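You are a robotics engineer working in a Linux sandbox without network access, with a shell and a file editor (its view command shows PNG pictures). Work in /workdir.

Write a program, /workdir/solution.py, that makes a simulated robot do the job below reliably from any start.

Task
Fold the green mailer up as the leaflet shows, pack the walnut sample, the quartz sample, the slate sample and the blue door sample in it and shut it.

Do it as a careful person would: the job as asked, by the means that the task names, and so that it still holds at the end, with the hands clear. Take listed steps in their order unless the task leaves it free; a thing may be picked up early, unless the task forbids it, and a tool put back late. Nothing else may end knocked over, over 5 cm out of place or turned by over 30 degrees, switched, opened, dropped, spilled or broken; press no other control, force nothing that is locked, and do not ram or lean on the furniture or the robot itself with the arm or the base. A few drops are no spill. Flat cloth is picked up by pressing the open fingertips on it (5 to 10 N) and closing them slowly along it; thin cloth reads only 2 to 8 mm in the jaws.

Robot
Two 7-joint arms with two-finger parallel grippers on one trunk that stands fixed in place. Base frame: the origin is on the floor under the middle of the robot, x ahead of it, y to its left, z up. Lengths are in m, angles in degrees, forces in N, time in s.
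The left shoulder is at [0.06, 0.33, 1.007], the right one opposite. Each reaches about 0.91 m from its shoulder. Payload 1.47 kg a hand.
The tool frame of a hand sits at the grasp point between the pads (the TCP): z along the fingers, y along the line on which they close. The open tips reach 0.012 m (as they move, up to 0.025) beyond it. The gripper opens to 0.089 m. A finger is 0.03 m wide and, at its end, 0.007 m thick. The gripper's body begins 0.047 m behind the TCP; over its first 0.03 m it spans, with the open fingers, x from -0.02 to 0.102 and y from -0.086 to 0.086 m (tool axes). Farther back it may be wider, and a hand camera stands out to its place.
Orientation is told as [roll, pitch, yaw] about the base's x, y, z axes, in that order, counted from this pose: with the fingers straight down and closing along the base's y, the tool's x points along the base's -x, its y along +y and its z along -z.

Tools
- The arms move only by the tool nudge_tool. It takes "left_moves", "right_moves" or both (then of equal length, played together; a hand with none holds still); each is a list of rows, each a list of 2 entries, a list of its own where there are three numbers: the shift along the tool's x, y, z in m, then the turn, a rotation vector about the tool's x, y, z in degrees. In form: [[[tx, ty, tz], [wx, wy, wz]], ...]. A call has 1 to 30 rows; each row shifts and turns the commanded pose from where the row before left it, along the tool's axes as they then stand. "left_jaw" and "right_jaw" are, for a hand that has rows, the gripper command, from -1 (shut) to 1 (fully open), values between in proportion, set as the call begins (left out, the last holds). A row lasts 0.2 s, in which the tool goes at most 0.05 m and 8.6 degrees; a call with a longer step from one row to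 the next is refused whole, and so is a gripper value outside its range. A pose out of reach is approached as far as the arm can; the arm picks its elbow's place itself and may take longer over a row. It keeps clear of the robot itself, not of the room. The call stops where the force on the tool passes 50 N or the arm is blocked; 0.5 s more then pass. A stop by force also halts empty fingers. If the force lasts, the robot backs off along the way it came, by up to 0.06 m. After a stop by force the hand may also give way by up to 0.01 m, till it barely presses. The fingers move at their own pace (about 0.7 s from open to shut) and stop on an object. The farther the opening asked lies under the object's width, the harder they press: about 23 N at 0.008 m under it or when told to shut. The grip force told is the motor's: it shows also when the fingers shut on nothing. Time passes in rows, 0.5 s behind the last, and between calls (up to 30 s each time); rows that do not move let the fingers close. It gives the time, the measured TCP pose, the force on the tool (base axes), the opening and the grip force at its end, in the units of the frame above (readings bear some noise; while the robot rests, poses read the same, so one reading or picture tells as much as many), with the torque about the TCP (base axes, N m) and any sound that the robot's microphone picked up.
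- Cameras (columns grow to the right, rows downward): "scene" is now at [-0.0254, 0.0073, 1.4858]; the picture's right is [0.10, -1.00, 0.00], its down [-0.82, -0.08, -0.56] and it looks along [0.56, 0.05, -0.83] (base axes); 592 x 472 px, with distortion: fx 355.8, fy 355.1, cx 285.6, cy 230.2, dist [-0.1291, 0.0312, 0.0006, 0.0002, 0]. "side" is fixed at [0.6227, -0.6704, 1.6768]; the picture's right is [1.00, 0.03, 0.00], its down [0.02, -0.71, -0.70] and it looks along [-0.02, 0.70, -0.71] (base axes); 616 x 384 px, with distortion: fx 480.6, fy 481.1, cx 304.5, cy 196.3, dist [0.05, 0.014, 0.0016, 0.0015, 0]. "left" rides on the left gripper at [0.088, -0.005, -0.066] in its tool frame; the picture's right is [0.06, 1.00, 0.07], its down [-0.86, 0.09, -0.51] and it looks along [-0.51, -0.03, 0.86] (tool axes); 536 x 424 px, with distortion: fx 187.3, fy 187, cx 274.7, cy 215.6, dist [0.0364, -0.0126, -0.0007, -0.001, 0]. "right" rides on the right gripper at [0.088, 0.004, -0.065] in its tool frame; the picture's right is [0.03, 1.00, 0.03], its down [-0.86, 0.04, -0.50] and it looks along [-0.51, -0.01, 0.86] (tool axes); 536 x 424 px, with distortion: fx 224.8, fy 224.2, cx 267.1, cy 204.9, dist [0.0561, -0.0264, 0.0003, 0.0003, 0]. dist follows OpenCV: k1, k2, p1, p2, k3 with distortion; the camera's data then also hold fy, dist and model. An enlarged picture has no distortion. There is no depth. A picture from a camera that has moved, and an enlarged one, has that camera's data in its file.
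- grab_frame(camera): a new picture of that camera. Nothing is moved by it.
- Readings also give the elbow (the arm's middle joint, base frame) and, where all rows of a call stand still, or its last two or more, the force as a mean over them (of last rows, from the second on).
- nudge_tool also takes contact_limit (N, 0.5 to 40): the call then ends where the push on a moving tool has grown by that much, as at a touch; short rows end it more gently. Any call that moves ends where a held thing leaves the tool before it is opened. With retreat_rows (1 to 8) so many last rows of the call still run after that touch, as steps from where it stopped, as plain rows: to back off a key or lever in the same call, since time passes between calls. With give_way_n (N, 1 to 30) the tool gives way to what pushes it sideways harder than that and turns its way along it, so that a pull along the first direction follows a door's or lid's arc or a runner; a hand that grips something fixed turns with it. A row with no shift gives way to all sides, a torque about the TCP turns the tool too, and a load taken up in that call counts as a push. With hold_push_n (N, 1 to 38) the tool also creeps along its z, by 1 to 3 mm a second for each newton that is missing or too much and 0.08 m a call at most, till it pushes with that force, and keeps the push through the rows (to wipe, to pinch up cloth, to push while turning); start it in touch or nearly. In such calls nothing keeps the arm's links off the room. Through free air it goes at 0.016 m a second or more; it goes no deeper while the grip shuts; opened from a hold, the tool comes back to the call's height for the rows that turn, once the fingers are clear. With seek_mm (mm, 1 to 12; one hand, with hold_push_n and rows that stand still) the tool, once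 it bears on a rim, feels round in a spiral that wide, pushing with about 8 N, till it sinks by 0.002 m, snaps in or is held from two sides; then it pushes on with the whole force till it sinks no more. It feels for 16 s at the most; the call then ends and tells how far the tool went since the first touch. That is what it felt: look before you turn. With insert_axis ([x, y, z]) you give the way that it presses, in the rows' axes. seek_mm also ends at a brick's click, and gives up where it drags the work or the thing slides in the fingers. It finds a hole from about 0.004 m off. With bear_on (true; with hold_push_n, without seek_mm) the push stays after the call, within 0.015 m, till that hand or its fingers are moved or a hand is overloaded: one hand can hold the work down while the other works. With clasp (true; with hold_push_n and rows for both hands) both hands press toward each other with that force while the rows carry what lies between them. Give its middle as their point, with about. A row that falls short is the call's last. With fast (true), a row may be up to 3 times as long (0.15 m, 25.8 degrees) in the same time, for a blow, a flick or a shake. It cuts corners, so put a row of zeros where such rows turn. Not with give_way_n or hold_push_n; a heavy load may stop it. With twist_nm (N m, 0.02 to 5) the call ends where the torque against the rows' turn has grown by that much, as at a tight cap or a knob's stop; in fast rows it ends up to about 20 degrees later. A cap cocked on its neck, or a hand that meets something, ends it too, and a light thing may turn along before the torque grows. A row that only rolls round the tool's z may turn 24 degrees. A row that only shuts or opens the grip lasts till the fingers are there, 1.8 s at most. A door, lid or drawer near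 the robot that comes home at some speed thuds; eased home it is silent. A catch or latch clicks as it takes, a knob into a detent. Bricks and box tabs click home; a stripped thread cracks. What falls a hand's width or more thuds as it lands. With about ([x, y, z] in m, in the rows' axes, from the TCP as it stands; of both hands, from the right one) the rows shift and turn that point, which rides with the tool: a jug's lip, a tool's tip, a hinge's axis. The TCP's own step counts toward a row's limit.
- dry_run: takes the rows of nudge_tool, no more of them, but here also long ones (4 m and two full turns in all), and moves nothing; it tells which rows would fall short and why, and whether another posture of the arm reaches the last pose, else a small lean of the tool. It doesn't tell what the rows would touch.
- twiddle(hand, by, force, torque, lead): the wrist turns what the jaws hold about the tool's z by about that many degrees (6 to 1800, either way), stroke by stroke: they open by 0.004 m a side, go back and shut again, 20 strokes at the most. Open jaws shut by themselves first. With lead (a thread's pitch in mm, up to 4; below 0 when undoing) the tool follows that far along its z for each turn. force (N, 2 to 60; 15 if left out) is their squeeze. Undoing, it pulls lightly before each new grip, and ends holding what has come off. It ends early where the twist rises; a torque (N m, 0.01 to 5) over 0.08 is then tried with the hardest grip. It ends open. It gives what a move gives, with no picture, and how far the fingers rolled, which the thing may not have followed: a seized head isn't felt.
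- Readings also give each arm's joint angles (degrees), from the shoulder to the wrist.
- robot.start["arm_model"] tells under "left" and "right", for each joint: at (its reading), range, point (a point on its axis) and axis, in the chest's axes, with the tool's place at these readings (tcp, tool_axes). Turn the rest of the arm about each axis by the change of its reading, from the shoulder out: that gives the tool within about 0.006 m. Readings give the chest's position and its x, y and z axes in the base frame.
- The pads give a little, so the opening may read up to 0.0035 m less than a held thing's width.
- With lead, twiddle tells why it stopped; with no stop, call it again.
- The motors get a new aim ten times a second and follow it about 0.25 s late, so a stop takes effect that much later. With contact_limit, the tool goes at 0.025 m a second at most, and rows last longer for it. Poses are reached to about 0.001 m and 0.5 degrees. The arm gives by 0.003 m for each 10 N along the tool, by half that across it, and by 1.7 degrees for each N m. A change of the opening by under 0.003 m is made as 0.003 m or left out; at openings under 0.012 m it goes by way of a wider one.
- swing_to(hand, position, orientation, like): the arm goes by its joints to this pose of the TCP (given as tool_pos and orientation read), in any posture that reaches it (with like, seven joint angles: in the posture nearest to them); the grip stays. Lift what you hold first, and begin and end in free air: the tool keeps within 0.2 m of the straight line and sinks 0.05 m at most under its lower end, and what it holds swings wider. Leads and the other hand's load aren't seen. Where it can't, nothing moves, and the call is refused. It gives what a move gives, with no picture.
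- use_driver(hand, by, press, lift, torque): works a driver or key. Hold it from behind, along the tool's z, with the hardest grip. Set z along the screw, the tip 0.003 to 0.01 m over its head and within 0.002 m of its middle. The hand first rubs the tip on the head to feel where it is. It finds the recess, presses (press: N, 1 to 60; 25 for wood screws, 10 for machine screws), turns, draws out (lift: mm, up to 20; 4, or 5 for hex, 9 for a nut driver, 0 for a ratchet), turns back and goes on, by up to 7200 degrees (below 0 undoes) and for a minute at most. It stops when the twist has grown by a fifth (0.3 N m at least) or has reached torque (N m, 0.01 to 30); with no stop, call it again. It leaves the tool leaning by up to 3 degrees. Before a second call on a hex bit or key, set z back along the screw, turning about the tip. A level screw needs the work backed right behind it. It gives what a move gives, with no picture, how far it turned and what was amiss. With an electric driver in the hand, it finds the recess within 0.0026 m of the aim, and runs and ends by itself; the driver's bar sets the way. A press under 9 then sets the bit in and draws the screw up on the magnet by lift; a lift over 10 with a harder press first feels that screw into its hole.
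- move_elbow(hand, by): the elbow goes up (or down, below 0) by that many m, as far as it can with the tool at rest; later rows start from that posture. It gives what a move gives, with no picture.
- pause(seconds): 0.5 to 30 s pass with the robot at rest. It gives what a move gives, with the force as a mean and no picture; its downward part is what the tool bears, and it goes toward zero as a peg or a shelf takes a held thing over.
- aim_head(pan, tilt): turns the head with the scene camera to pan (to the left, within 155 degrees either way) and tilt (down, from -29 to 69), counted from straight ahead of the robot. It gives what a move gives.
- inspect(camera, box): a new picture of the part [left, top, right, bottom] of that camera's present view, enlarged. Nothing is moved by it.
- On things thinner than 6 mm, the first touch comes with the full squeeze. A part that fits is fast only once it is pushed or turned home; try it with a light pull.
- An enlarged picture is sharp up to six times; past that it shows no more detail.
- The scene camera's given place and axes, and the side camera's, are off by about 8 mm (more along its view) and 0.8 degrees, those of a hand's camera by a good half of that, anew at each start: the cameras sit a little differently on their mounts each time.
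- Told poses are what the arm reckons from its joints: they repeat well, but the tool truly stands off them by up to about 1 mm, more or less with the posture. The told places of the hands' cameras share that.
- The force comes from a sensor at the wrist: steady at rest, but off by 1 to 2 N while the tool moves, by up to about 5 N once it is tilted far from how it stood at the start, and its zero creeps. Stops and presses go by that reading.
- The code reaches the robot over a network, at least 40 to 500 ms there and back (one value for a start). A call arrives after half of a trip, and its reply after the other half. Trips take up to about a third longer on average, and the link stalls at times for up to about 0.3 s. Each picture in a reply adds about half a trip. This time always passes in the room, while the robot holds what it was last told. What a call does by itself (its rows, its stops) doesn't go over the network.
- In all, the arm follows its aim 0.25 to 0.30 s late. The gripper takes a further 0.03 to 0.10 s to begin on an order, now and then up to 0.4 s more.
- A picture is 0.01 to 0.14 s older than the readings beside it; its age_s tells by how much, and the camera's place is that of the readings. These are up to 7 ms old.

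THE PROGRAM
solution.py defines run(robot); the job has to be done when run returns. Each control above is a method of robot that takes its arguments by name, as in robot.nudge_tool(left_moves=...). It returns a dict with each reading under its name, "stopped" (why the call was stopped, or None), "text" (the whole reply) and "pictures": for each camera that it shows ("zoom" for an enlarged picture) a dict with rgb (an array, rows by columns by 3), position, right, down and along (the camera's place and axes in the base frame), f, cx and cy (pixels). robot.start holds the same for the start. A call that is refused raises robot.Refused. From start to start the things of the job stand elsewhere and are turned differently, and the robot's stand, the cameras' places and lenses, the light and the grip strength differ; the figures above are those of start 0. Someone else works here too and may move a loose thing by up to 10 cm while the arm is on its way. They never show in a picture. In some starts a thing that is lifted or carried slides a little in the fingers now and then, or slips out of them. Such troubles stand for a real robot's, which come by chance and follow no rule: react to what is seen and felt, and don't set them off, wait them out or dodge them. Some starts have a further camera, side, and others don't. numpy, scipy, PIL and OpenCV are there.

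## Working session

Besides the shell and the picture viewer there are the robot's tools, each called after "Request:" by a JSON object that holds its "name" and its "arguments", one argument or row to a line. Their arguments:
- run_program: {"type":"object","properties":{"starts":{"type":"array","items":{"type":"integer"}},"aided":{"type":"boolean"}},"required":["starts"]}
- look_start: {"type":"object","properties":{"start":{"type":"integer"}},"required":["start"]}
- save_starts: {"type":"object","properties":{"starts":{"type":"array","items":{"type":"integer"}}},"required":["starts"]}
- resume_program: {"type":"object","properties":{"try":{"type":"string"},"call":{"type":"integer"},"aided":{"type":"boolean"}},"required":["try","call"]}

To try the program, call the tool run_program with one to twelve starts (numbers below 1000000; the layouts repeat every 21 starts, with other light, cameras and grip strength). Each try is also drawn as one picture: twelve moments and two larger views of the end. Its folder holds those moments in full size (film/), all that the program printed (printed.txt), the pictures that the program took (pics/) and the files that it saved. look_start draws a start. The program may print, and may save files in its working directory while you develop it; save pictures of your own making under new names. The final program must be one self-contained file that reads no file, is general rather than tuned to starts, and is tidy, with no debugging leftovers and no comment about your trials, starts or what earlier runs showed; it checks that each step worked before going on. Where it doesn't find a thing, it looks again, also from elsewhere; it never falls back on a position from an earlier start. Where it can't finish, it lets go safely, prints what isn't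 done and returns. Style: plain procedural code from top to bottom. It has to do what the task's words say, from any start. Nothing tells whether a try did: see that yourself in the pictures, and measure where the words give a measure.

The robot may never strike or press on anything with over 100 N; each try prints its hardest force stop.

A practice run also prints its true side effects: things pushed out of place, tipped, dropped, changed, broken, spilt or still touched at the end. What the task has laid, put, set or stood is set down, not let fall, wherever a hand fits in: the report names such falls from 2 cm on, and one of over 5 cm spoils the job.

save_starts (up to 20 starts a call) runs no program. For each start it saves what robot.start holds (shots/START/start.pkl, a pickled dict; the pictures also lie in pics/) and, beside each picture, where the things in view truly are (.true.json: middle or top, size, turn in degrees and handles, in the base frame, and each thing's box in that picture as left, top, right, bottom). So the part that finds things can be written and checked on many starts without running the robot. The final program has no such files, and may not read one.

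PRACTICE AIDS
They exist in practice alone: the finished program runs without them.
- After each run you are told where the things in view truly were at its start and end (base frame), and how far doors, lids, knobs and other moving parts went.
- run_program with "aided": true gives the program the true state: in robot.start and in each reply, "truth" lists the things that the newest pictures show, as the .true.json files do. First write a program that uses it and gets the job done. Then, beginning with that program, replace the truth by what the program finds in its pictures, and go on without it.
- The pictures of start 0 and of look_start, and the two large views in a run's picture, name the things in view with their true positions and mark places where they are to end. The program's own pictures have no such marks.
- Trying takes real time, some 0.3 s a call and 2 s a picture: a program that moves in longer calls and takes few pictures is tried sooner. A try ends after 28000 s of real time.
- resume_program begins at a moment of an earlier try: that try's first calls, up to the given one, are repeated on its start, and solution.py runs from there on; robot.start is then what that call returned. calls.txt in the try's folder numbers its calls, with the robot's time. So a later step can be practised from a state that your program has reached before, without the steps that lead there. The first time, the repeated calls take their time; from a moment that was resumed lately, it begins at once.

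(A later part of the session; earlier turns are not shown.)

```bash
cd /workdir && ls dev && wc -l dev/*.py && ls runs/079_start405 && cat runs/079_start405/log.txt | head -80
```

```text
cam.py
core.py
dbg.py
drv.py
e1.py
e2.py
e3.py
e4.py
e5.py
fold.py
geo.py
head.py
inject.py
inject2.py
job.py
lib0.py
main.py
model.py
off.py
prep.py
rect.py
see.py
survey.py
t1.py
t2.py
t3.py
t4.py
x1.py
x10.py
x10e.py
x11.py
x12.py
x13.py
x14.py
x15.py
x16.py
x17.py
x2.py
x3.py
x4.py
x5.py
x6.py
x7.py
x8.py
x9.py
y1.py
z1.py
z2.py
    16 dev/cam.py
   134 dev/core.py
    76 dev/dbg.py
    17 dev/drv.py
    33 dev/e1.py
    14 dev/e2.py
    32 dev/e3.py
    18 dev/e4.py
    23 dev/e5.py
   532 dev/fold.py
    25 dev/geo.py
     6 dev/head.py
    19 dev/inject.py
    21 dev/inject2.py
   166 dev/job.py
   115 dev/lib0.py
    74 dev/main.py
    73 dev/model.py
    35 dev/off.py
   484 dev/prep.py
    15 dev/rect.py
   317 dev/see.py
    13 dev/survey.py
    17 dev/t1.py
    29 dev/t2.py
    22 dev/t3.py
    14 dev/t4.py
    43 dev/x1.py
    17 dev/x10.py
    18 dev/x10e.py
    17 dev/x11.py
     5 dev/x12.py
     9 dev/x13.py
    10 dev/x14.py
     8 dev/x15.py
    37 dev/x16.py
    31 dev/x17.py
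    27 dev/x2.py
    33 dev/x3.py
    22 dev/x4.py
    31 dev/x5.py
    55 dev/x6.py
    24 dev/x7.py
    27 dev/x8.py
    25 dev/x9.py
     5 dev/y1.py
    29 dev/z1.py
    17 dev/z2.py
  2830 total
0006_locate.pkl
0020_calibrate.pkl
0029_calibrate.pkl
0038_calibrate.pkl
calls.txt
film
film.png
log.txt
pics
printed.txt
solution.py
#6 locate 0.90 620,150,754 62.8 |-13.8,-6.4,-6.7,0.2
#20 calibrate 0.05 |-0.4,-0.2,0.4,-0.0 3.0,0.3,2.0,-0.2,0.7,-0.3 -1.1,-3.1,5.9,0.1,-0.1,0.2 0.0,0.0,0.0,0.0,0.0,0.0
#29 calibrate 0.09 |-0.6,-0.1,0.4,-0.0 3.1,0.3,2.3,-0.2,0.7,-0.3 -1.6,-3.3,6.3,0.0,-0.0,0.2 0.0,0.0,0.0,0.0,0.0,0.0
#38 calibrate 0.08 |-0.6,-0.2,0.4,-0.0 3.1,0.3,2.2,-0.2,0.7,-0.4 -1.0,-3.2,6.1,0.1,-0.1,0.2 0.0,0.0,0.0,0.0,0.0,0.0
Traceback (most recent call last):
  File "solution.py", line 1679, in run
    lay_out()
    ~~~~~~~^^
  File "solution.py", line 1078, in lay_out
    calibrate(["left" if G["origin"][1] > 0 else "right"])
    ~~~~~~~~~^^^^^^^^^^^^^^^^^^^^^^^^^^^^^^^^^^^^^^^^^^^^^
  File "solution.py", line 773, in calibrate
    raise Unfinished("the cameras don't agree on the blank")
<run_path>.Unfinished: the cameras don't agree on the blank

DONE 82.7
```

```bash
cd /workdir && cat dev/prep.py
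```

```text
# ---------------------------------------------------------------- looking around

def shoulder(hand):
    return np.array([60.0, -330 * SIDE[hand], 1007])


def wrist_turn(hand, pose):
    """The bearing of a pose from the shoulder, and about how far the last joint is turned there; both count outward."""
    x, y, _ = pose[0] - shoulder(hand)
    bearing = -SIDE[hand] * np.degrees(np.arctan2(y, x))
    return bearing, wrap(-SIDE[hand] * np.degrees(np.arctan2(pose[1][0, 1], -pose[1][1, 1])) - bearing)


def stretch(hand, pose):
    """How far the wrist is from the shoulder at a pose."""
    along = pose[1][:, 2]
    flange = pose[0] - 271 * along - shoulder(hand)
    return np.linalg.norm(flange - 76 * unit(flange - (flange @ along) * along))


def reachable(hand, pose):
    return 180 < stretch(hand, pose) < ARM and abs(wrist_turn(hand, pose)[1]) < 150


def reach(hand, pose):
    """Swings the arm to a pose in its elbow-up posture."""
    bearing, turn = wrist_turn(hand, pose)
    like = [-bearing, 10, 0, 115, 0, 55, turn]
    for _ in range(2):
        try:
            return swing(hand, pose, like)
        except G["robot"].Refused:
            point, axes = G["aim"][hand]
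            move({hand: [(np.array([*point[:2], 1000]), axes), (shoulder(hand) + [380, -100 * SIDE[hand], 0], axes)]})
    raise Hindered("the arm finds no way")


def rest(*hands):
    for hand in hands:
        pose = shoulder(hand) + [280, -190 * SIDE[hand], -20], tool(-70 * SIDE[hand])
        if np.linalg.norm(G["aim"][hand][0] - pose[0]) > 5:
            reach(hand, pose)


def mailer_points():
    return np.vstack([placed(name, RIMS[name][0], G["folds"], G["origin"], G["yaw"]) for name in PANELS])


def turn_head(pan):
    if G.get("pan") != pan:
        G["pan"], G["reply"] = pan, G["robot"].aim_head(pan=pan, tilt=50)
    return grab("scene")


def locate(*creases, height=False):
    """Measures where the mailer is and how far the named creases are folded."""
    expected, origin, yaw = dict(G["folds"]), G["origin"], G["yaw"]
    loose = [name for name in PANELS if name in creases or name in expected and name.split()[-1] in ("lid", "tuck", "wing")]
    guesses = [expected] + [{**expected, name: angle} for name in creases[:1] for angle in (0, 15, 30, 50, 90)]
    for pan, guess in [(None, expected)] + [(pan, guess) for pan in (0, 20, -20) for guess in guesses]:
        if pan is not None:
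            G.update(folds=dict(guess), origin=origin, yaw=yaw)
            spot_mailer(turn_head(pan))
        pic = zoom("scene", mailer_points(), 40)
        fit_mailer([pic], height=height, reaches=(30, 24, 16, 12, 8, 4))
        for name in creases:
            scan_crease(pic, name)
        seen = fit_mailer([pic], loose, height=height, reaches=(8, 6, 4, 2, 2))
        note("locate", pic, seen, creases)
        if seen > (0.7 if pan is None else 0.58):
            return
    raise Unfinished("the mailer can't be made out")


def open_top(pic, points):
    """Whether points lie on the part of the table that a camera sees free of the leaflet, the tray and the hands."""
    depth, left, _ = table_place(points).T
    behind, beside, _ = ((points - G["leaflet"][0]) @ rot(UP, G["leaflet"][1])).T
    free = (depth > 5) & (depth < 620) & (left > G["ends"][0]) & (left < G["ends"][1])
    free &= (behind < -10) | (abs(beside) > LEAFLET_WIDTH / 2 + 10 + 0.3 * behind)
    sight = (points - pic["place"]) / np.linalg.norm(points - pic["place"], axis=1)[:, None]
    for hand, (point, axes) in G["aim"].items():
        for back, radius in [(25, 60)] if hand == pic["name"] else [(60, 95), (160, 95), (260, 95)]:
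            free &= np.linalg.norm(np.cross(sight, point - back * axes[:, 2] - pic["place"]), axis=1) > radius
    if "left outer" in G["folds"]:
        near = free & (np.linalg.norm(points - G["origin"], axis=1) < 200)
        free[near] = ~covered(pic, points[near], 5)
    return free


def best_block(pic, place, radius):
    """The sample near a place, lying flat or else on its edge. A camera that isn't calibrated may sit nearer or farther."""
    blocks = []
    for depth in (0,) if G["mount"][pic["name"]].any() else (-14, -7, 0, 7, 14):
        blocks += find_blocks(dict(pic, place=pic["place"] + depth * pic["axes"][:, 2]), place, radius, 1, 1)
    if all(score <= CLEAR for score, _, _ in blocks):
        blocks += find_blocks(pic, place, radius, 1, 1, ON_EDGE)
    return max(blocks, key=lambda block: block[0])


def table_view(where):
    """A picture of the table from the head at a pan, or from a hand."""
    if where not in HANDS:
        return turn_head(where)
    reach(where, (np.array([600, -250 * SIDE[where], G["origin"][2] + 290]), tool(0, -20)))
    move({where: G["aim"][where]}, jaws={where: 0}, wait=2)
    return grab(where)


def find_samples(count, views=(0, 25, -25, *HANDS), least=CLEAR):
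    """Up to so many samples on the table, each as the middle of its foot and the direction of its length."""
    samples = []
    for where in views:
        view = table_view(where)
        for _, place, _ in find_blocks(view, np.array([520, 0, G["origin"][2]]), 780, 10 / 3, count + 2, allowed=open_top):
            if len(samples) < count and all(np.linalg.norm(place - other) > 38 for other, _ in samples):
                pic = zoom(view["name"], place[None], 90)
                score, place, yaw = best_block(pic, place, 45)
                note("sample", pic, score, place, yaw)
                clear = score > (SURE if any(np.linalg.norm(place - other) < 30 for other in G["mirages"]) else least)
                if clear and all(np.linalg.norm(place - other) > 38 for other, _ in samples) and open_top(pic, place[None])[0]:
                    samples.append((place, yaw))
        rest(*HANDS)
        if len(samples) == count:
            break
    if where:
        turn_head(0)
    return samples


def feel_table():
    """Finds the blank, and the table's height by touching it."""
    eye = turn_head(0)["place"]
    for _ in range(3):
        spot_mailer(turn_head(0))
        locate(height=True)
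        middle = at(*MIDDLE, CARD, DOWN)[0]
        hand = "left" if middle[1] > 0 else "right"
        axes = upright(hand, middle)
        move({hand: (middle + 70 * UP, axes)}, jaws={hand: 0}, wait=2)
        move({hand: (middle - 70 * UP, axes)}, step=5, contact_limit=4)
        felt, z = G["reply"]["stopped"], measured(hand)[0][2] - lowest(axes) - CARD
        move({hand: shifted(hand, [0, 0, 120])})
        rest(hand)
        if felt:
            G["origin"] = eye + (G["origin"] - eye) * (z - eye[2]) / (G["origin"][2] - eye[2])
            return
    raise Unfinished("the table wasn't felt")


def calibrate(hands):
    """Finds how the head's camera and those of these hands sit on their mounts, from several views of the flat blank."""
    for _ in range(3):
        pics, mounts = [], dict(G["mount"])
        for hand in hands:
            away = (at(*MIDDLE, 0, DOWN)[0] - shoulder(hand)) * [1, 1, 0] + [30, 0, 0]
            point = np.array([*(shoulder(hand) + unit(away) * min(np.linalg.norm(away), 620))[:2], G["origin"][2] + 270])
            for heading in (-80, 5, 90):
                move({hand: (point, tool(-SIDE[hand] * heading))}, jaws={hand: 89}, wait=3)
                pics.append(zoom(hand, mailer_points(), 30))
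            rest(hand)
        spot_mailer(turn_head(0))
        pics.append(zoom("scene", mailer_points(), 40))
        fit_mailer(pics[-1:], reaches=(30, 24, 16, 12, 8))
        fit_mailer(pics[:-1], reaches=(50, 40, 30, 24, 16))
        seen = fit_mailer(pics, cameras=("scene", *hands), reaches=(50, 40, 30, 24, 16, 12, 8, 4, 2, 2, 2))
        note("calibrate", pics, seen)
        if seen > 0.6:
            return pics
        G["mount"] = mounts
    raise Unfinished("the cameras don't agree on the blank")


def survey():
    """Finds the table's edge and ends, and the leaflet."""
    for pan in (0, 15, -15):
        pic = turn_head(pan)
        find_edge([pic], 240, 560, np.arange(-24, 24.1, 0.5), 420)
        find_ends(pic)
        if find_leaflet(pic) > 0.12:
            note("table", pic, find_leaflet(pic))
            return
    raise Unfinished("the table and the leaflet can't be made out")


# ---------------------------------------------------------------- handling the samples

def upright(hand, point):
    """The most upright tool that reaches a point."""
    x, y, _ = point - shoulder(hand)
    choices = [tool(np.degrees(np.arctan2(y, x)), pitch) for pitch in (0, -15, -30, -45)]
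    return next((axes for axes in choices if reachable(hand, (point, axes))), choices[-1])


def shortening(gap):
    """How far open fingertips stay behind shut ones."""
    return 54.3 - np.sqrt(55 ** 2 - (gap / 2 - 9) ** 2)


def grip_pose(place, axes, width):
    return place + (6 + 15 * abs(axes[2, 0])) * UP + shortening(width) * axes[:, 2], axes


def obstacles(samples):
    """Points on the leaflet, on the standing parts of the mailer and on the given samples."""
    left, up = (a.ravel() for a in np.meshgrid(np.linspace(-230, 230, 24), np.linspace(0, 360, 19)))
    foot, yaw = G["leaflet"]
    mailer = mailer_points()
    return np.vstack([leaflet_points(foot - rot(UP, yaw) @ [25, 0, 0], yaw, left, up), mailer[mailer[:, 2] > G["origin"][2] + 6]]
                     + [grid(place + 16 * UP, turn, (30, 20), 10).reshape(-1, 3) for place, turn in samples])


def clashes(pose, width, points):
    """How many of the points the open hand would meet on its way down to a pose."""
    x, y, z = ((np.vstack([points, points - 25 * UP]) - pose[0]) @ pose[1]).T
    parts = (-19, 19, width / 2 + 26, -20, 60), (-24, 24, 94, 55, 110), (-70, 46, 62, 85, 330), (0, 122, 24, 75, 175)
    return sum(((x > a) & (x < b) & (abs(y) < half) & (-z > near) & (-z < far)).sum() for a, b, half, near, far in parts)


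def hovering(hand, pose):
    """A pose within reach from which the hand's camera sees the place of a grip."""
    point, axes = pose
    point = point - 80 * axes[:, 2] + 40 * UP
    return point + unit((shoulder(hand) - point) * [1, 1, 0]) * 1.2 * max(0, stretch(hand, (point, axes)) - ARM + 10), axes


def grips(sample, hands, widths, pitches, points):
    """The ways to take a sample, best first: cost, hand, heading, pitch and the width between the pads."""
    (place, yaw), found = sample, []
    for hand in hands:
        for width in widths:
            for turn in (0, 180, 20, -20, 200, 160) if len(pitches) > 1 else (0, 180):
                for pitch in pitches:
                    heading = yaw + turn + 90 * (width == SAMPLE[0])
                    pose = grip_pose(place, tool(heading, pitch), width)
                    if reachable(hand, pose):
                        cost = abs(pitch) + 0.1 * abs(wrist_turn(hand, pose)[1] + 30) + 0.15 * SIDE[hand] * place[1]
                        found.append((cost + 100 * (turn % 180 > 0) + 200 * clashes(pose, width, points), hand, heading, pitch, width))
    return sorted(found)


def pick(sample, hand, heading, pitch, width):
    """Looks at a sample from close by and closes the hand on it. Gives its place and the hand's heading, or None."""
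    place, before = sample
    hover = hovering(hand, grip_pose(place, tool(heading, pitch), width))
    try:
        reach(hand, hover)
    except Hindered:
        return None
    move({hand: hover}, jaws={hand: 89}, wait=1)
    pic = zoom(hand, place[None], 90)
    score, place, yaw = best_block(pic, place, 45)
    note("sample", pic, score, place, yaw)
    heading += wrap(yaw - before, 180)
    point, axes = grip_pose(place, tool(heading, pitch), width)
    if score < CLEAR:
        G["mirages"].append(sample[0])
    if score < CLEAR or abs(wrist_turn(hand, (point, axes))[1]) > 165:
        return None
    if not move({hand: (point + 22 * UP, axes)}, step=20, jaws={hand: width + 26}, wait=2):
        if not move({hand: (point, axes)}, step=5, contact_limit=5):
            move({hand: (point, axes)}, jaws={hand: width - 15})
            if abs(opening(hand) - width + 1) < 4:
                return place, heading
    move({hand: G["aim"][hand]}, jaws={hand: width + 26})
    move({hand: [shifted(hand, [0, 0, 25]), hover]}, step=20)
    return None


def lower(hand, pose):
    """Lowers the held sample from over a pose until it stands. Gives how far above the pose that is."""
    move({hand: (pose[0] - 5 * UP, pose[1])}, step=4, contact_limit=3)
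    return measured(hand)[0][2] - pose[0][2]


def release(hand, gap):
    move({hand: G["aim"][hand]}, jaws={hand: gap})
    move({hand: shifted(hand, [0, 0, 20])}, step=7)


def route(hand, start, heading, end, pitch, width, points):
    """Poses that carry a sample low over the table from one place to another, clear of these points and of the edge."""
    def pose(place):
        turn = wrist_turn(hand, (place, DOWN))[0] - wrist_turn(hand, (start, DOWN))[0]
        return grip_pose(place + CARRY * UP, tool(heading - SIDE[hand] * turn, pitch), width)

    def cost(via):
        way = np.vstack([np.linspace(start, via, 8), np.linspace(via, end, 8)])
        length = np.linalg.norm(via - start) + np.linalg.norm(via - end)
        hits = sum(clashes(pose(place), width + 20, points) for place in way) + 20 * (not reachable(hand, pose(via)))
        return length + 100 * hits + 20 * max(0, 110 - table_place(via)[0])

    via = min(grid((start + end) / 2, 0, (200, 200), 50).reshape(-1, 3), key=cost)
    return [pose(place) for place in (start, via, end)]


def lay_down(hand, heading, place, pitch, width, way):
    """Carries the held sample along a way and puts it on the table."""
    down = grip_pose(place, tool(heading, pitch), width)
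    if not move({hand: way + [(down[0] + CARRY * UP, down[1]), (down[0] + 8 * UP, down[1])]}, step=30, wait=1):
        lower(hand, down)
    release(hand, width + 22)
    move({hand: shifted(hand, 10 * UP - 80 * G["aim"][hand][1][:, 2])})


def in_the_way(points):
    """How far samples at these points would reach into the room that sliding, turning and folding the blank take."""
    start, spot = at(*MIDDLE, 0, DOWN)[0], turning_spot()
    depth = 310 - np.linalg.norm(points - spot, axis=1)
    for share in np.linspace(0.1, 1, 10):
        u, v, _ = ((points - G["origin"] - share * (spot - start)) @ rot(UP, G["yaw"])).T
        for half, front, back in ((222, -53, 53), (140, -109, 200), (81, 0, 261)):
            depth = np.maximum(depth, 35 + 30 * share - np.hypot(np.maximum(abs(u) - half, 0), v - np.clip(v, front, back)))
    ahead, aside, _ = (points - folding_spot()).T
    return np.max([depth, np.minimum(450 - abs(aside), 80 - abs(ahead + 10)), np.minimum(190 - abs(aside), 330 - ahead)], axis=0)


def parking(sample, grip, others):
    """The nearest place and heading at which a gripped sample is out of the way and can later be taken for packing."""
    (place, yaw), (_, hand, heading, pitch, width) = sample, grip
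    spots = on_table(np.arange(110, 480, 15.0), np.arange(G["ends"][0] + 70, G["ends"][1] - 70, 15)[:, None]).reshape(-1, 3)
    points = obstacles(others)
    crowding = np.maximum(0, 85 - np.linalg.norm(spots[:, None] - points, axis=2).min(1))
    cost = np.linalg.norm(spots - place, axis=1) + 0.5 * np.linalg.norm(spots - folding_spot(), axis=1)
    cost += 20 * (np.maximum(0, in_the_way(spots) + 20) + crowding) + 2000 * (abs(spots[:, 1]) > 1.05 * spots[:, 0])
    for spot in spots[cost.argsort()]:
        for turn in (0, 40, -40):
            pose = grip_pose(spot, tool(heading + turn, pitch), width)
            if reachable(hand, pose) and not clashes(pose, width, points) and packable((spot + [25, 0, 0], yaw + turn), points):
                return spot, heading + turn
    raise Unfinished("there is no room to put a sample aside")


def packable(sample, points):
    hand = "left" if sample[0][1] > folding_spot()[1] else "right"
    return all(any(grip[0] < 150 for grip in grips(sample, [hand], SAMPLE[:1], [pitch], points)) for pitch in (0, 18))


def put_aside(sample, others, attempt):
    choices = grips(sample, HANDS, SAMPLE[:2], (0, -15, -30, -45), obstacles(others))
    if not choices:
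        raise Unfinished("a sample is out of reach")
    choices = [grip for grip in choices if grip[0] < choices[0][0] + 60]
    _, hand, heading, pitch, width = grip = choices[attempt % len(choices)]
    spot, last = parking(sample, grip, others)
    note("park", sample[0], grip, spot, last)
    taken = pick(sample, hand, heading, pitch, width)
    if taken:
        lay_down(hand, last, spot, pitch, width, route(hand, *taken, spot, pitch, width, obstacles(others))[:-1])
    rest(hand)
    return bool(taken)


def clear_table():
    misses = 0
    for _ in range(10):
        samples = G["samples"] = find_samples(4)
        depth = in_the_way(np.array([place for place, _ in samples]).reshape(-1, 3))
        if not (depth > 0).any():
            return
        first = max(np.flatnonzero(depth > 0), key=lambda i: abs(samples[i][0][1]))
        misses = 0 if put_aside(samples.pop(first), samples, misses // 2) else misses + 1


# ---------------------------------------------------------------- bringing the blank to the table's edge

def work_line():
    return np.clip(0.3 * np.mean(G["ends"]), -50, 50)


def turning_spot():
    return on_table(145, work_line() - 110 * sin(G["square"]))


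def folding_spot():
    return np.array([np.clip(G["edge"] + 150, 520, 575), work_line(), G["origin"][2]])


def corner_pose(hand, corner, middle, yaw, z=0.0, heading=90):
    """A fingertip on the table in a corner of a blank that lies so. Far out, it leans toward the shoulder."""
    turn = rot(UP, yaw)
    point = middle + turn @ [corner[0] - MIDDLE[0], corner[1] - MIDDLE[1], z]
    away = (point - shoulder(hand)) * [1, 1, 0]
    lean = np.interp(np.linalg.norm(away), [660, 780], [0, 22]) * (unit(away) @ turn[:, 0])
    return point + 5 * abs(sin(lean)) * UP, turn @ rot([0, 1, 0], -lean) @ tool(heading)


def cage_room(cage, middle, yaw, points, overhang):
    """The least room that the fingertips in a cage have: to the table's edge, the arms' reach, each other and the points."""
    poses = [corner_pose(hand, corner, middle, yaw) for hand, corner in zip(HANDS, cage)]
    return min(min(table_place(pose[0])[0] + overhang, ARM - stretch(hand, pose), np.linalg.norm(points - pose[0], axis=1).min() - 30,
                   (poses[0][0] - poses[1][0])[1] - 170) for hand, pose in zip(HANDS, poses))


def next_stroke(goal, points):
    """The cage to use now and the pose to bring the blank to with it, on the best way to a goal. None if no cage fits."""
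    here = at(*MIDDLE, 0, DOWN)[0], G["yaw"]
    places = grid(turning_spot(), G["square"], (50, 25), 25)[:, ::2].reshape(-1, 3)
    poses = [here, goal] + [(place, G["yaw"] + turn) for turn in range(0, 360, 10) for place in places]
    room = np.array([[cage_room(cage, *pose, points, 60 if i < 2 else -15) for i, pose in enumerate(poses)] for cage in CAGES])
    if room[:, 0].max() < 0:
        return None
    tight = np.exp(-np.maximum(room, -100) / 10) + 20 * (room < 0)
    tight += [max(0, 250 - np.linalg.norm(points - place, axis=1).min()) / 20 + np.linalg.norm(place - goal[0]) / 1000 for place, _ in poses]
    to_go = np.where(np.arange(len(poses)) == 1, 0, np.inf)
    for _ in range(6):
        to_go = np.minimum(to_go, (tight + 1 + (tight + to_go).min(1, keepdims=True)).min(0))
    to_go[0] = np.inf
    if not in_middle():
        to_go[:2] = to_go[2 + len(places):] = np.inf
    cage, pose = np.unravel_index((tight[:, :1] + tight + to_go).argmin(), tight.shape)
    note("stroke", int(cage), poses[pose][0], float(poses[pose][1]), room[cage, [0, pose]], float(to_go[pose]))
    return CAGES[cage], *poses[pose]


def slide(cage, middle, yaw):
    """Sets the two fingertips in a cage and slides the blank to a pose."""
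    start, turn, paths = at(*MIDDLE, 0, DOWN)[0], wrap(yaw - G["yaw"]), {}
    beyond = middle + 5 * unit(middle - start)
    for hand, corner in zip(HANDS, cage):
        halfway = corner_pose(hand, corner, (start + middle) / 2, G["yaw"] + turn / 2)
        heading = 90 if abs(wrist_turn(hand, halfway)[1]) < 90 else -90
        low = -2.5 if table_place(at(*corner, 0, DOWN)[0])[0] > -5 else 1
        keys = [(0, 75), (0, 8)] + [(share, low) for share in np.linspace(0, 1, 3 + int(abs(turn) / 4))] + [(1, 10), (1, 75)]
        paths[hand] = [corner_pose(hand, corner, start + share * (beyond - start), G["yaw"] + share * turn, z, heading) for share, z in keys]
        reach(hand, paths[hand][0])
    for part, step in ((slice(1, 2), 18), (slice(2, 3), 4), (slice(3, -2), 15)):
        if move({h: paths[h][part] for h in HANDS}, step=step, jaws=SHUT, wait=1):
            break
        note("cage", *HANDS)
    move({h: [shifted(h, [0, 0, 10]), shifted(h, [0, 0, 75])] for h in HANDS})
    G["origin"], G["yaw"] = middle - rot(UP, yaw) @ [*MIDDLE, 0], wrap(yaw)


def drag():
    """Presses one fingertip on the blank and draws it part of the way to the turning spot."""
    start = at(*MIDDLE, CARD, DOWN)[0]
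    way = (turning_spot() - start) * [1, 1, 0]
    way *= min(1, 90 / np.linalg.norm(way))
    point = min((at(0, v, CARD, DOWN)[0] - 0.2 * way for v in (0, 160)), key=lambda p: np.linalg.norm(p - turning_spot()))
    hand = "left" if point[1] > 0 else "right"
    axes = upright(hand, point)
    point += lowest(axes) * UP
    reach(hand, (point + 75 * UP, axes))
    if not move({hand: [(point + z * UP, axes) for z in (50, 30, 15, 6, 0, -4, -4)]}, jaws={hand: 0}):
        move({hand: (point + way - 4 * UP, axes)}, step=20)
    move({hand: [shifted(hand, [0, 0, 10]), shifted(hand, [0, 0, 75])]})
    G["origin"] = G["origin"] + 0.7 * way


def in_middle():
    return np.linalg.norm(at(*MIDDLE, 0, DOWN)[0] - turning_spot()) < 85


def bring_to_edge():
    """Turns the blank square to the table, with its front wall over the edge."""
    for _ in range(12):
        goal = on_table(56 + MIDDLE[1], table_place(turning_spot())[1]), G["square"] - 90
        short, aside, _ = table_place(goal[0]) - table_place(at(*MIDDLE, 0, DOWN)[0])
        if abs(wrap(goal[1] - G["yaw"])) < 3.5 and abs(short) < 6 and abs(aside) < 20:
            return
        stroke = next_stroke(goal, obstacles(G["samples"]))
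        if stroke:
            slide(*stroke)
        else:
            drag()
        rest(*HANDS)
        locate()
    raise Unfinished("the blank doesn't come to the table's edge")


def lay_out():
    """Finds everything, clears the room that the work needs and brings the blank to the table's edge."""
    rest(*HANDS)
    feel_table()
    calibrate(["left" if G["origin"][1] > 0 else "right"])
    survey()
    clear_table()
    locate()
    bring_to_edge()
    find_edge(calibrate(HANDS)[:-1], G["edge"] - 30, G["edge"] + 30, G["square"] + np.arange(-3, 3.1, 0.5), 420)
    log("edge", G["edge"], G["square"])
```

```bash
cd /workdir && cat dev/see.py; cat dev/core.py
```

```text
# ---------------------------------------------------------------- cameras

def picture(name, shot):
    rgb = np.asarray(shot["rgb"], np.float32)
    return dict(name=name, rgb=rgb, place=1000 * np.array(shot["position"], float), dist=shot.get("dist", np.zeros(5)),
                axes=np.array([shot["right"], shot["down"], shot["along"]], float).T,
                focal=np.array([shot["f"], shot.get("fy", shot["f"])]), middle=np.array([shot["cx"], shot["cy"]]))


def project(pic, points):
    mount = G["mount"][pic["name"]]
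    d = ((points - pic["place"]) @ pic["axes"] - mount[:3]) @ Rotation.from_rotvec(mount[3:], degrees=True).as_matrix()
    depth = np.maximum(d[..., 2], 0.45 * np.linalg.norm(d, axis=-1))
    x, y = d[..., 0] / depth, d[..., 1] / depth
    k1, k2, p1, p2, k3 = pic["dist"]
    r = np.minimum(x * x + y * y, 2)
    gain = 1 + r * (k1 + r * (k2 + r * k3))
    bent = x * gain + 2 * p1 * x * y + p2 * (r + 2 * x * x), y * gain + p1 * (r + 2 * y * y) + 2 * p2 * x * y
    return pic["middle"] + pic["focal"] * np.stack(bent, -1)


def read(image, pixels):
    pixels = np.asarray(pixels, np.float32)
    return cv2.remap(image, pixels[..., 0], pixels[..., 1], cv2.INTER_LINEAR, borderMode=cv2.BORDER_REPLICATE)


def shown(pic, pixels):
    return ((pixels > 2) & (pixels < np.array(pic["rgb"].shape[1::-1]) - 3)).all(-1)


def grid(middle, yaw, half, cell):
    """Level points in rows and columns along the two axes of a frame turned by yaw."""
    a, b = (np.arange(-(h // cell), h // cell + 1) * cell for h in half)
    turn = rot(UP, yaw)
    return middle + a[:, None, None] * turn[:, 0] + b[None, :, None] * turn[:, 1]


def grab(name):
    G["lens"][name] = picture(name, G["robot"].grab_frame(camera=name)["pictures"][name])
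    G["lens"][name]["tool"] = measured(name) if name in HANDS else None
    return G["lens"][name]


def zoom(name, points, margin):
    """An enlarged picture of these points and so many mm around them."""
    lens = G["lens"].get(name) or grab(name)
    if name in HANDS:
        (then, old), (now, new) = lens["tool"], measured(name)
        points = (points - now) @ new @ old.T + then
    pixels = project(lens, np.vstack([points + margin * way for way in np.vstack([np.eye(3), -np.eye(3)])]))
    size = np.array(lens["rgb"].shape[1::-1])
    span = size * min(1, (np.ptp(pixels, axis=0) / size).max())
    corner = np.clip((pixels.min(0) + pixels.max(0) - span) / 2, 0, size - span)
    return picture(name, G["robot"].inspect(camera=name, box=[int(c) for c in (*corner, *(corner + span))])["pictures"]["zoom"])


def green(pic):
    """How surely each pixel shows the mailer's green, from 0 to 1."""
    if "green" not in pic:
        r, g, b = np.moveaxis(cv2.GaussianBlur(pic["rgb"], (0, 0), 0.7), 2, 0)
        pic["green"] = np.clip(((g - r) / (g + r + 20) - 0.04) / 0.13, 0, 1) * np.clip((g - b) / 5, 0, 1) * np.clip((b - r + 14) / 10, 0, 1)
    return pic["green"]


def shows_green(pic, points):
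    keep("green", [pic]); log("green", read(green(pic), project(pic, points[None])).mean().round(2), project(pic, points).mean(0))
    return read(green(pic), project(pic, points[None])).mean() > 0.4


def tones(pic):
    """Brightness and two colour differences, all on a log scale."""
    if "tones" not in pic:
        r, g, b = np.moveaxis(np.log(cv2.GaussianBlur(pic["rgb"], (0, 0), 0.7) + 25), 2, 0)
        pic["tones"] = np.dstack([(r + g + b) / 3, 1.5 * (r - g), 1.5 * (g - b)])
    return pic["tones"]


# ---------------------------------------------------------------- finding the mailer

def placed(name, points, folds, origin, yaw):
    turn, shift = panel_pose(name, folds)
    return origin + (points @ turn.T + shift) @ rot(UP, yaw).T


def spot_mailer(pic):
    """Sets the mailer's rough place and turn by matching its outline: anywhere while it is flat, later near its last place."""
    cell, middle = 4, np.array([600, 0, G["origin"][2]])
    points = grid(middle, 0, (600, 900), cell)
    near = np.linalg.norm(points - G["origin"], axis=2) < (250 if G["folds"] else np.inf)
    pixels = project(pic, points)
    seen = (read(green(pic), pixels) * shown(pic, pixels)).astype(np.float32)
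    found = []
    for yaw in G["yaw"] + np.arange(-60, 61, 5) if G["folds"] else range(0, 360, 5):
        shape = np.zeros((161, 161), np.float32)
        for name, panel in PANELS.items():
            rays = placed(name, np.array([(*p, CARD) for p in panel[3]]), G["folds"], G["origin"], yaw) - pic["place"]
            shadow = pic["place"] + rays * (middle[2] - pic["place"][2]) / rays[:, 2:] - G["origin"]
            cv2.fillPoly(shape, [np.round(shadow[:, 1::-1] / cell + 80).astype(np.int32)], 1)
        match = cv2.filter2D(seen, -1, 2 * shape - cv2.dilate(shape, np.ones((13, 13))), borderType=cv2.BORDER_CONSTANT) / shape.sum()
        found.append((match[near].max(), yaw, points[near][match[near].argmax()]))
    _, G["yaw"], G["origin"] = max(found, key=lambda f: f[0])


def rims():
    """Points along each panel's outline, their outward directions, and whether they lie on a cut edge."""
    result = {}
    for name, (_, _, _, outline) in PANELS.items():
        rows = []
        for a, b in zip(np.array(outline, float), np.roll(outline, -1, 0)):
            count = int(np.linalg.norm(b - a) // 5)
            rows += [(*(a + (b - a) * (k + 0.5) / count), 0, *unit([(b - a)[1], (a - b)[0], 0])) for k in range(count)]
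        points, out = np.hsplit(np.array(rows), 2)
        result[name] = points, out, ~np.any([within(p[3], points + 0.5 * out) for p in PANELS.values()], 0)
    return result


RIMS = rims()


def covered(pic, points, reach):
    """Whether the mailer lies on the sight line to each point, at most that far behind it."""
    hit = np.zeros(len(points), bool)
    for name, panel in PANELS.items():
        turn, shift = panel_pose(name, G["folds"])
        eye = (local(pic["place"]) - shift) @ turn
        rays = (points - pic["place"]) @ rot(UP, G["yaw"]) @ turn
        for face in (0, CARD):
            t = (face - eye[2]) / (rays[:, 2] + 1e-9)
            hit |= (t > 0) & ((t - 1) * np.linalg.norm(rays, axis=1) < reach) & within(panel[3], eye + t[:, None] * rays)
    return hit


def rim_profiles(pic, names, reach):
    """For each point where a panel's green should be seen to end: its panel, its place on the blank, the outward
    direction in the picture, the pixels along that direction, and how sharply the green falls off at each."""
    rows = []
    for name in names:
        points, out, cut = RIMS[name]
        turn, shift = panel_pose(name, G["folds"])
        sight = (local(pic["place"]) - shift) @ turn - points
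        sight /= np.linalg.norm(sight, axis=1)[:, None]
        facing = (sight * out).sum(1)
        points = points + np.outer((sight[:, 2] > 0) ^ (~cut & (facing > 0)), [0, 0, CARD])
        near = placed(name, np.stack([points, points + np.cross(UP, out), points + 4 * out], 1), G["folds"], G["origin"], G["yaw"])
        rows.append([column[abs(sight[:, 2]) > 0.04] for column in (np.full(len(cut), name), points, near, cut & (facing > 0.45))])
    panel, points, near, brown = (np.concatenate(column) for column in zip(*rows))
    pixels = project(pic, near)
    normal = (pixels[:, 1] - pixels[:, 0])[:, ::-1] * [1, -1]
    normal *= (np.sign((normal * (pixels[:, 2] - pixels[:, 0])).sum(1)) / (np.linalg.norm(normal, axis=1) + 1e-9))[:, None]
    keep = shown(pic, pixels[:, 0]) & ~covered(pic, near[:, 0], -4) & (brown | ~covered(pic, near[:, 2], 1000))
    line = pixels[keep, :1] + np.arange(-reach - 2, reach + 2.1, 0.5)[:, None] * normal[keep, None]
    level = read(green(pic), line) if keep.any() else line[..., 0]
    return panel[keep], points[keep], normal[keep], line[:, 4:-4], level[:, 1:-7] - level[:, 7:-1]


def rim_matches(pic, reach):
    """The rim points that are found within so many pixels, with where they are found; and their share of all."""
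    panel, points, normal, line, fall = rim_profiles(pic, PANELS, reach)
    best = (fall * np.exp(-0.7 * np.linspace(-1, 1, fall.shape[1]) ** 2)).argmax(1)
    keep = np.flatnonzero(fall[np.arange(len(best)), best] > 0.4)
    target, normal = line[keep, best[keep]], normal[keep]
    if len(keep):
        offsets = np.arange(-3, 3.1, 0.5)
        slope = np.maximum(-np.diff(read(pic["rgb"][..., 1] - pic["rgb"][..., 0], target[:, None] + offsets[:, None] * normal[:, None])), 0.01) ** 3
        target = target + normal * (slope @ (offsets[1:] - 0.25) / slope.sum(1))[:, None]
    return panel[keep], points[keep], normal, target, len(keep) / max(len(best), 40)


def fit_mailer(pics, creases=(), cameras=(), height=False, reaches=(16, 12, 8, 4, 2, 2)):
    """Refines the mailer's place, the named creases and the named cameras' mounts. Gives the least share of its rim seen."""
    def apply(x):
        G["origin"] = np.array([x[0], x[1], x[2] if height else G["origin"][2]])
        G["yaw"] = wrap(x[3])
        G["folds"].update(zip(creases, x[4:]))
        G["mount"].update(zip(cameras, x[4 + len(creases):].reshape(-1, 6)))

    def misses(x):
        apply(x)
        parts = [np.zeros(0)]
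        for pic, (panel, points, normal, target, _) in zip(pics, found):
            world = points.copy()
            for name in set(panel):
                world[panel == name] = placed(name, points[panel == name], G["folds"], G["origin"], G["yaw"])
            parts.append(((project(pic, world) - target) * normal).sum(1))
        return np.concatenate(parts)

    prior = np.array([*G["origin"], G["yaw"], *(G["folds"].get(c, 0) for c in creases), *[0] * 6 * len(cameras)], float)
    spread = np.array([50, 50, 50, 20] + [4] * len(creases) + [3, 3, 3, 0.3, 0.3, 0.3] * len(cameras))
    x = np.concatenate([prior[:4 + len(creases)]] + [G["mount"][c] for c in cameras])
    for reach in reaches:
        found = [rim_matches(pic, reach) for pic in pics]
        miss = misses(x)
        slopes = np.array([misses(x + 0.01 * e) - miss for e in np.eye(len(x))]) / 0.01
        step = np.zeros(len(x))
        for _ in range(8):
            weighted = slopes / (1 + ((miss + step @ slopes) / (0.35 * reach)) ** 2) / reach
            step = -np.linalg.solve(weighted @ slopes.T + np.diag(spread ** -2.0), weighted @ miss + (x - prior) / spread ** 2)
        x = x + step
        apply(x)
    return min(f[4] for f in found)


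def scan_crease(pic, name):
    """Sets a crease to the angle at which the rims that turn with it fit the picture best."""
    moving = [name]
    for panel in PANELS:
        if PANELS[panel][0] in moving:
            moving.append(panel)
    expected, scores = G["folds"].get(name, 0), {}
    for angle in range(-20, 93 if name == "lid" else 130, 2):
        G["folds"][name] = angle
        scores[angle] = (rim_profiles(pic, moving, 2)[4].max(1) - 0.3).sum() - 0.01 * abs(angle - expected)
    G["folds"][name] = max(scores, key=scores.get)


# ---------------------------------------------------------------- finding the table, the leaflet and the samples

def line_strength(pic, points, across):
    """How much the colour changes across each row of points, along most of that row."""
    ahead, behind = project(pic, points + across), project(pic, points - across)
    change = np.linalg.norm(read(tones(pic), ahead) - read(tones(pic), behind), axis=-1)
    usable = shown(pic, ahead) & (read(green(pic), ahead) + read(green(pic), behind) < 0.5)
    ranked = np.sort(np.where(usable, change, np.inf), axis=1)
    count = usable.sum(1)
    return np.where(count > 0.25 * usable.shape[1], ranked[np.arange(len(count)), count // 3], 0)


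def find_edge(pics, nearest, farthest, yaws, half):
    """Sets the table's front edge: its x at y = 0, and the direction that leads square onto the table."""
    found = []
    for yaw in yaws:
        points = grid(np.array([(nearest + farthest) / 2, 0, G["origin"][2]]), yaw, ((farthest - nearest) / 2, half), 2)[:, ::4]
        strength = sum(np.sqrt(line_strength(pic, points, rot(UP, yaw) @ [3, 0, 0])) for pic in pics)
        x, y, _ = points[strength.argmax(), 0]
        found.append((strength.max(), x + y * sin(yaw) / cos(yaw), yaw))
    _, G["edge"], G["square"] = max(found)


def on_table(depth, left, z=0.0):
    """The point so far behind the table's edge and so far along it to the left."""
    return np.stack(np.broadcast_arrays(depth, left, z), -1) @ rot(UP, G["square"]).T + [G["edge"], 0, G["origin"][2]]


def table_place(points):
    return (points - on_table(0, 0)) @ rot(UP, G["square"])


def find_ends(pic):
    """Sets where the table ends on the right and on the left."""
    lefts = np.arange(-1000.0, 1000, 4)
    strength = ndimage.maximum_filter1d(line_strength(pic, on_table(np.arange(20, 520, 8), lefts[:, None]), rot(UP, G["square"]) @ [0, 6, 0]), 9)
    span = TABLE_WIDTH // 4
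    first = (np.sqrt(strength[:-span]) + np.sqrt(strength[span:])).argmax()
    G["ends"] = lefts[first], lefts[first + span]


def leaflet_points(foot, yaw, left, up):
    """Points of a leaflet that stands with the middle of its foot there."""
    return foot + np.stack([up * sin(LEAFLET_LEAN), left, up * cos(LEAFLET_LEAN)], -1) @ rot(UP, yaw).T


def find_leaflet(pic):
    """Sets the place and turn of the leaflet, a light sheet, from its foot and its two sides. Gives how clearly they show."""
    t = np.linspace(0.05, 0.95, 12)
    feet = on_table(np.arange(280, 700, 6.0), np.arange(G["ends"][0] + 200, G["ends"][1] - 200, 6)[:, None]).reshape(-1, 1, 3)
    light, found = np.log(pic["rgb"][..., 1:].mean(2) + 25), []
    for yaw in G["square"] + np.arange(-24, 25, 2):
        levels = []
        for inset in (5, -5):
            half = LEAFLET_WIDTH / 2 - inset
            left, up = np.r_[(2 * t - 1) * half, 0 * t + half, 0 * t - half], np.r_[0 * t + 1.5 * inset, 220 * t, 220 * t]
            levels.append(read(light, project(pic, leaflet_points(feet, yaw, left, up))))
        score = np.clip(levels[0] - levels[1], -0.1, 0.25).mean(1)
        found.append((score.max(), yaw, feet[score.argmax(), 0]))
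    score, yaw, foot = max(found, key=lambda f: f[0])
    G["leaflet"] = foot, yaw
    return score


def block_scores(pic, middle, yaw, half, cell, size):
    """For a block of this size and turn, standing at each point of a grid: how clearly its four sides show."""
    points, lines, score = grid(middle, yaw, half, cell), [], 0
    for z in (size[2], 0):
        image = read(tones(pic), project(pic, points + z * UP))
        slopes = [np.roll(image, 1, axis) - np.roll(image, -1, axis) for axis in (0, 1)]
        power = [(s * s).sum(-1, keepdims=True) for s in slopes]
        runs = (int(0.9 * size[1] / cell) | 1, 1), (1, int(0.9 * size[0] / cell) | 1)
        lines.append([np.linalg.norm(cv2.blur(s * p / (sum(power) + 1e-6) / (np.sqrt(sum(power)) + 0.1), run), axis=-1)
                      for s, p, run in zip(slopes, power, runs)])
    toward = (pic["place"] - points) @ rot(UP, yaw)
    for axis, (upper, lower) in enumerate(zip(*lines)):
        for sign in (-1, 1):
            side = np.where(sign * toward[..., axis] > 0, (upper + lower) / 2, upper)
            score = score + 0.25 / (0.01 + np.roll(side, -sign * round(size[axis] / 2 / cell), axis))
    inner = int(size[0] / 2 / cell) + 2
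    keep = (slice(inner, -inner),) * 2
    return points[keep].reshape(-1, 3), (shown(pic, project(pic, points)) / score)[keep].ravel()


def find_blocks(pic, middle, radius, cell, count, size=SAMPLE, allowed=None):
    """The clearest blocks around a point, each as its score, the middle of its foot and the direction of its length."""
    rows, blocks = [], []
    for yaw in range(-90, 90, 10 if cell > 2 else 3):
        points, score = block_scores(pic, middle, yaw, (radius + 40, radius + 40), cell, size)
        score *= (np.linalg.norm(points - middle, axis=1) < radius) & (allowed(pic, points) if allowed else True)
        best = np.argpartition(-score, 600)[:600]
        tops = points[best, None] + grid(size[2] * UP, yaw, (0.4 * size[0], 0.4 * size[1]), 12).reshape(-1, 3)
        bare = read(green(pic), project(pic, tops)).mean(1) < 0.3
        rows.append(np.column_stack([score[best] * bare, points[best], np.full(600, yaw)]))
    rows = np.vstack(rows)
    while len(rows) and len(blocks) < count:
        row = rows[rows[:, 0].argmax()]
        blocks.append((row[0], row[1:4], row[4]))
        rows = rows[np.linalg.norm(rows[:, 1:4] - row[1:4], axis=1) > 35]
    return blocks
import cv2
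import numpy as np
from scipy import ndimage
from scipy.spatial.transform import Rotation

HANDS = ("left", "right")
SIDE = {"left": -1, "right": 1}
OTHER = {"left": "right", "right": "left"}
SHUT = dict.fromkeys(HANDS, 0)
DOWN = np.diag([-1.0, 1.0, -1.0])
UP = np.array([0.0, 0.0, 1.0])
TIP = 24.5
G = {}


class Unfinished(Exception):
    """The job can't go on."""


class Hindered(Exception):
    """A step met something unplanned and has to begin again."""


def unit(a):
    a = np.asarray(a, float)
    return a / np.linalg.norm(a)


def rot(axis, degrees):
    x, y, z = unit(axis)
    k = np.array([[0, -z, y], [z, 0, -x], [-y, x, 0]])
    a = np.radians(degrees)
    return np.eye(3) + np.sin(a) * k + (1 - np.cos(a)) * k @ k


def sin(degrees):
    return np.sin(np.radians(degrees))


def cos(degrees):
    return np.cos(np.radians(degrees))


def wrap(degrees, period=360):
    return (degrees + period / 2) % period - period / 2


def tool(heading, pitch=0.0, roll=0.0):
    """Fingers down, camera toward heading; the body leans toward the camera by pitch and to its left by roll."""
    return rot(UP, heading) @ rot([0, 1, 0], pitch) @ rot([1, 0, 0], -roll) @ np.diag([1.0, -1.0, -1.0])


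def at(u, v, z, axes):
    """A fingertip pose given in the mailer's frame."""
    turn = rot(UP, G["yaw"])
    return G["origin"] + turn @ np.array([u, v, z], float), turn @ axes


def local(point):
    return rot(UP, -G["yaw"]) @ (point - G["origin"])


def measured(hand):
    axes = Rotation.from_euler("xyz", G["reply"][hand + "_orientation"], degrees=True).as_matrix() @ DOWN
    return 1000 * np.array(G["reply"][hand + "_tool_pos"]) + TIP * axes[:, 2], axes


def force(hand):
    return np.array(G["reply"][hand + "_ft_force"], float)


def shifted(hand, by):
    point, axes = G["aim"][hand]
    return point + np.asarray(by, float), axes


def move(paths, step=35.0, turn=8.0, jaws=None, wait=0, **options):
    """Takes each hand's fingertip through its list of poses. True if the move was stopped."""
    paths = {h: p if isinstance(p, list) else [p] for h, p in paths.items()}
    poses = {h: [G["aim"][h]] for h in paths}
    for i in range(max(len(p) for p in paths.values())):
        legs = {}
        for h, path in paths.items():
            (a, first), (b, last) = poses[h][-1], path[min(i, len(path) - 1)]
            legs[h] = a, first, b - a, Rotation.from_matrix(first.T @ last).as_rotvec()
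        rows = max(max(np.linalg.norm(d) / step, np.degrees(np.linalg.norm(w)) / turn) for _, _, d, w in legs.values())
        rows = max(1, int(np.ceil(rows - 1e-6)))
        for h, (a, first, d, w) in legs.items():
            poses[h] += [(a + d * k / rows, first @ Rotation.from_rotvec(w * k / rows).as_matrix()) for k in range(1, rows + 1)]
    for h in poses:
        poses[h] += poses[h][-1:] * wait
    for begin in range(0, len(poses[h]) - 1, 30):
        args = dict(options)
        for h in poses:
            part = [(p - TIP * axes[:, 2], axes) for p, axes in poses[h][begin:begin + 31]]
            args[h + "_moves"] = [[(ra.T @ (b - a) / 1000).tolist(), Rotation.from_matrix(ra.T @ rb).as_rotvec(degrees=True).tolist()]
                                  for (a, ra), (b, rb) in zip(part, part[1:])]
            if jaws and h in jaws:
                args[h + "_jaw"] = float(np.clip(jaws[h] / 44.4 - 1, -1, 1))
            G["aim"][h] = poses[h][begin:begin + 31][-1]
        G["reply"] = G["robot"].nudge_tool(**args)
        G["click"] |= "heard: click" in G["reply"]["text"]
        if G["reply"]["stopped"] or "out of reach" in G["reply"]["text"]:
            G["aim"] = {h: measured(h) for h in HANDS}
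            return True
    return False


def go(paths, **options):
    """A move that nothing should stop."""
    if move(paths, **options):
        raise Hindered(G["reply"]["stopped"] or "a pose is out of reach")


def opening(hand):
    return 1000 * G["reply"][hand + "_width"]


def pause(seconds):
    G["reply"] = G["robot"].pause(seconds=seconds)


def swing(hand, pose, like):
    point, axes = pose
    G["reply"] = G["robot"].swing_to(hand=hand, position=((point - TIP * axes[:, 2]) / 1000).tolist(), like=[float(q) for q in like],
                                     orientation=Rotation.from_matrix(axes @ DOWN).as_euler("xyz", degrees=True).tolist())
    G["aim"][hand] = measured(hand) if G["reply"]["stopped"] else pose


def begin(robot):
    G.clear()
    G.update(robot=robot, reply=robot.start, lens={}, folds={}, click=False, mirages=[], holder=None, origin=np.array([550.0, 0.0, 740.0]), yaw=-90.0)
    G["mount"] = {name: np.zeros(6) for name in ("scene", *HANDS)}
    G["aim"] = {h: measured(h) for h in HANDS}
```

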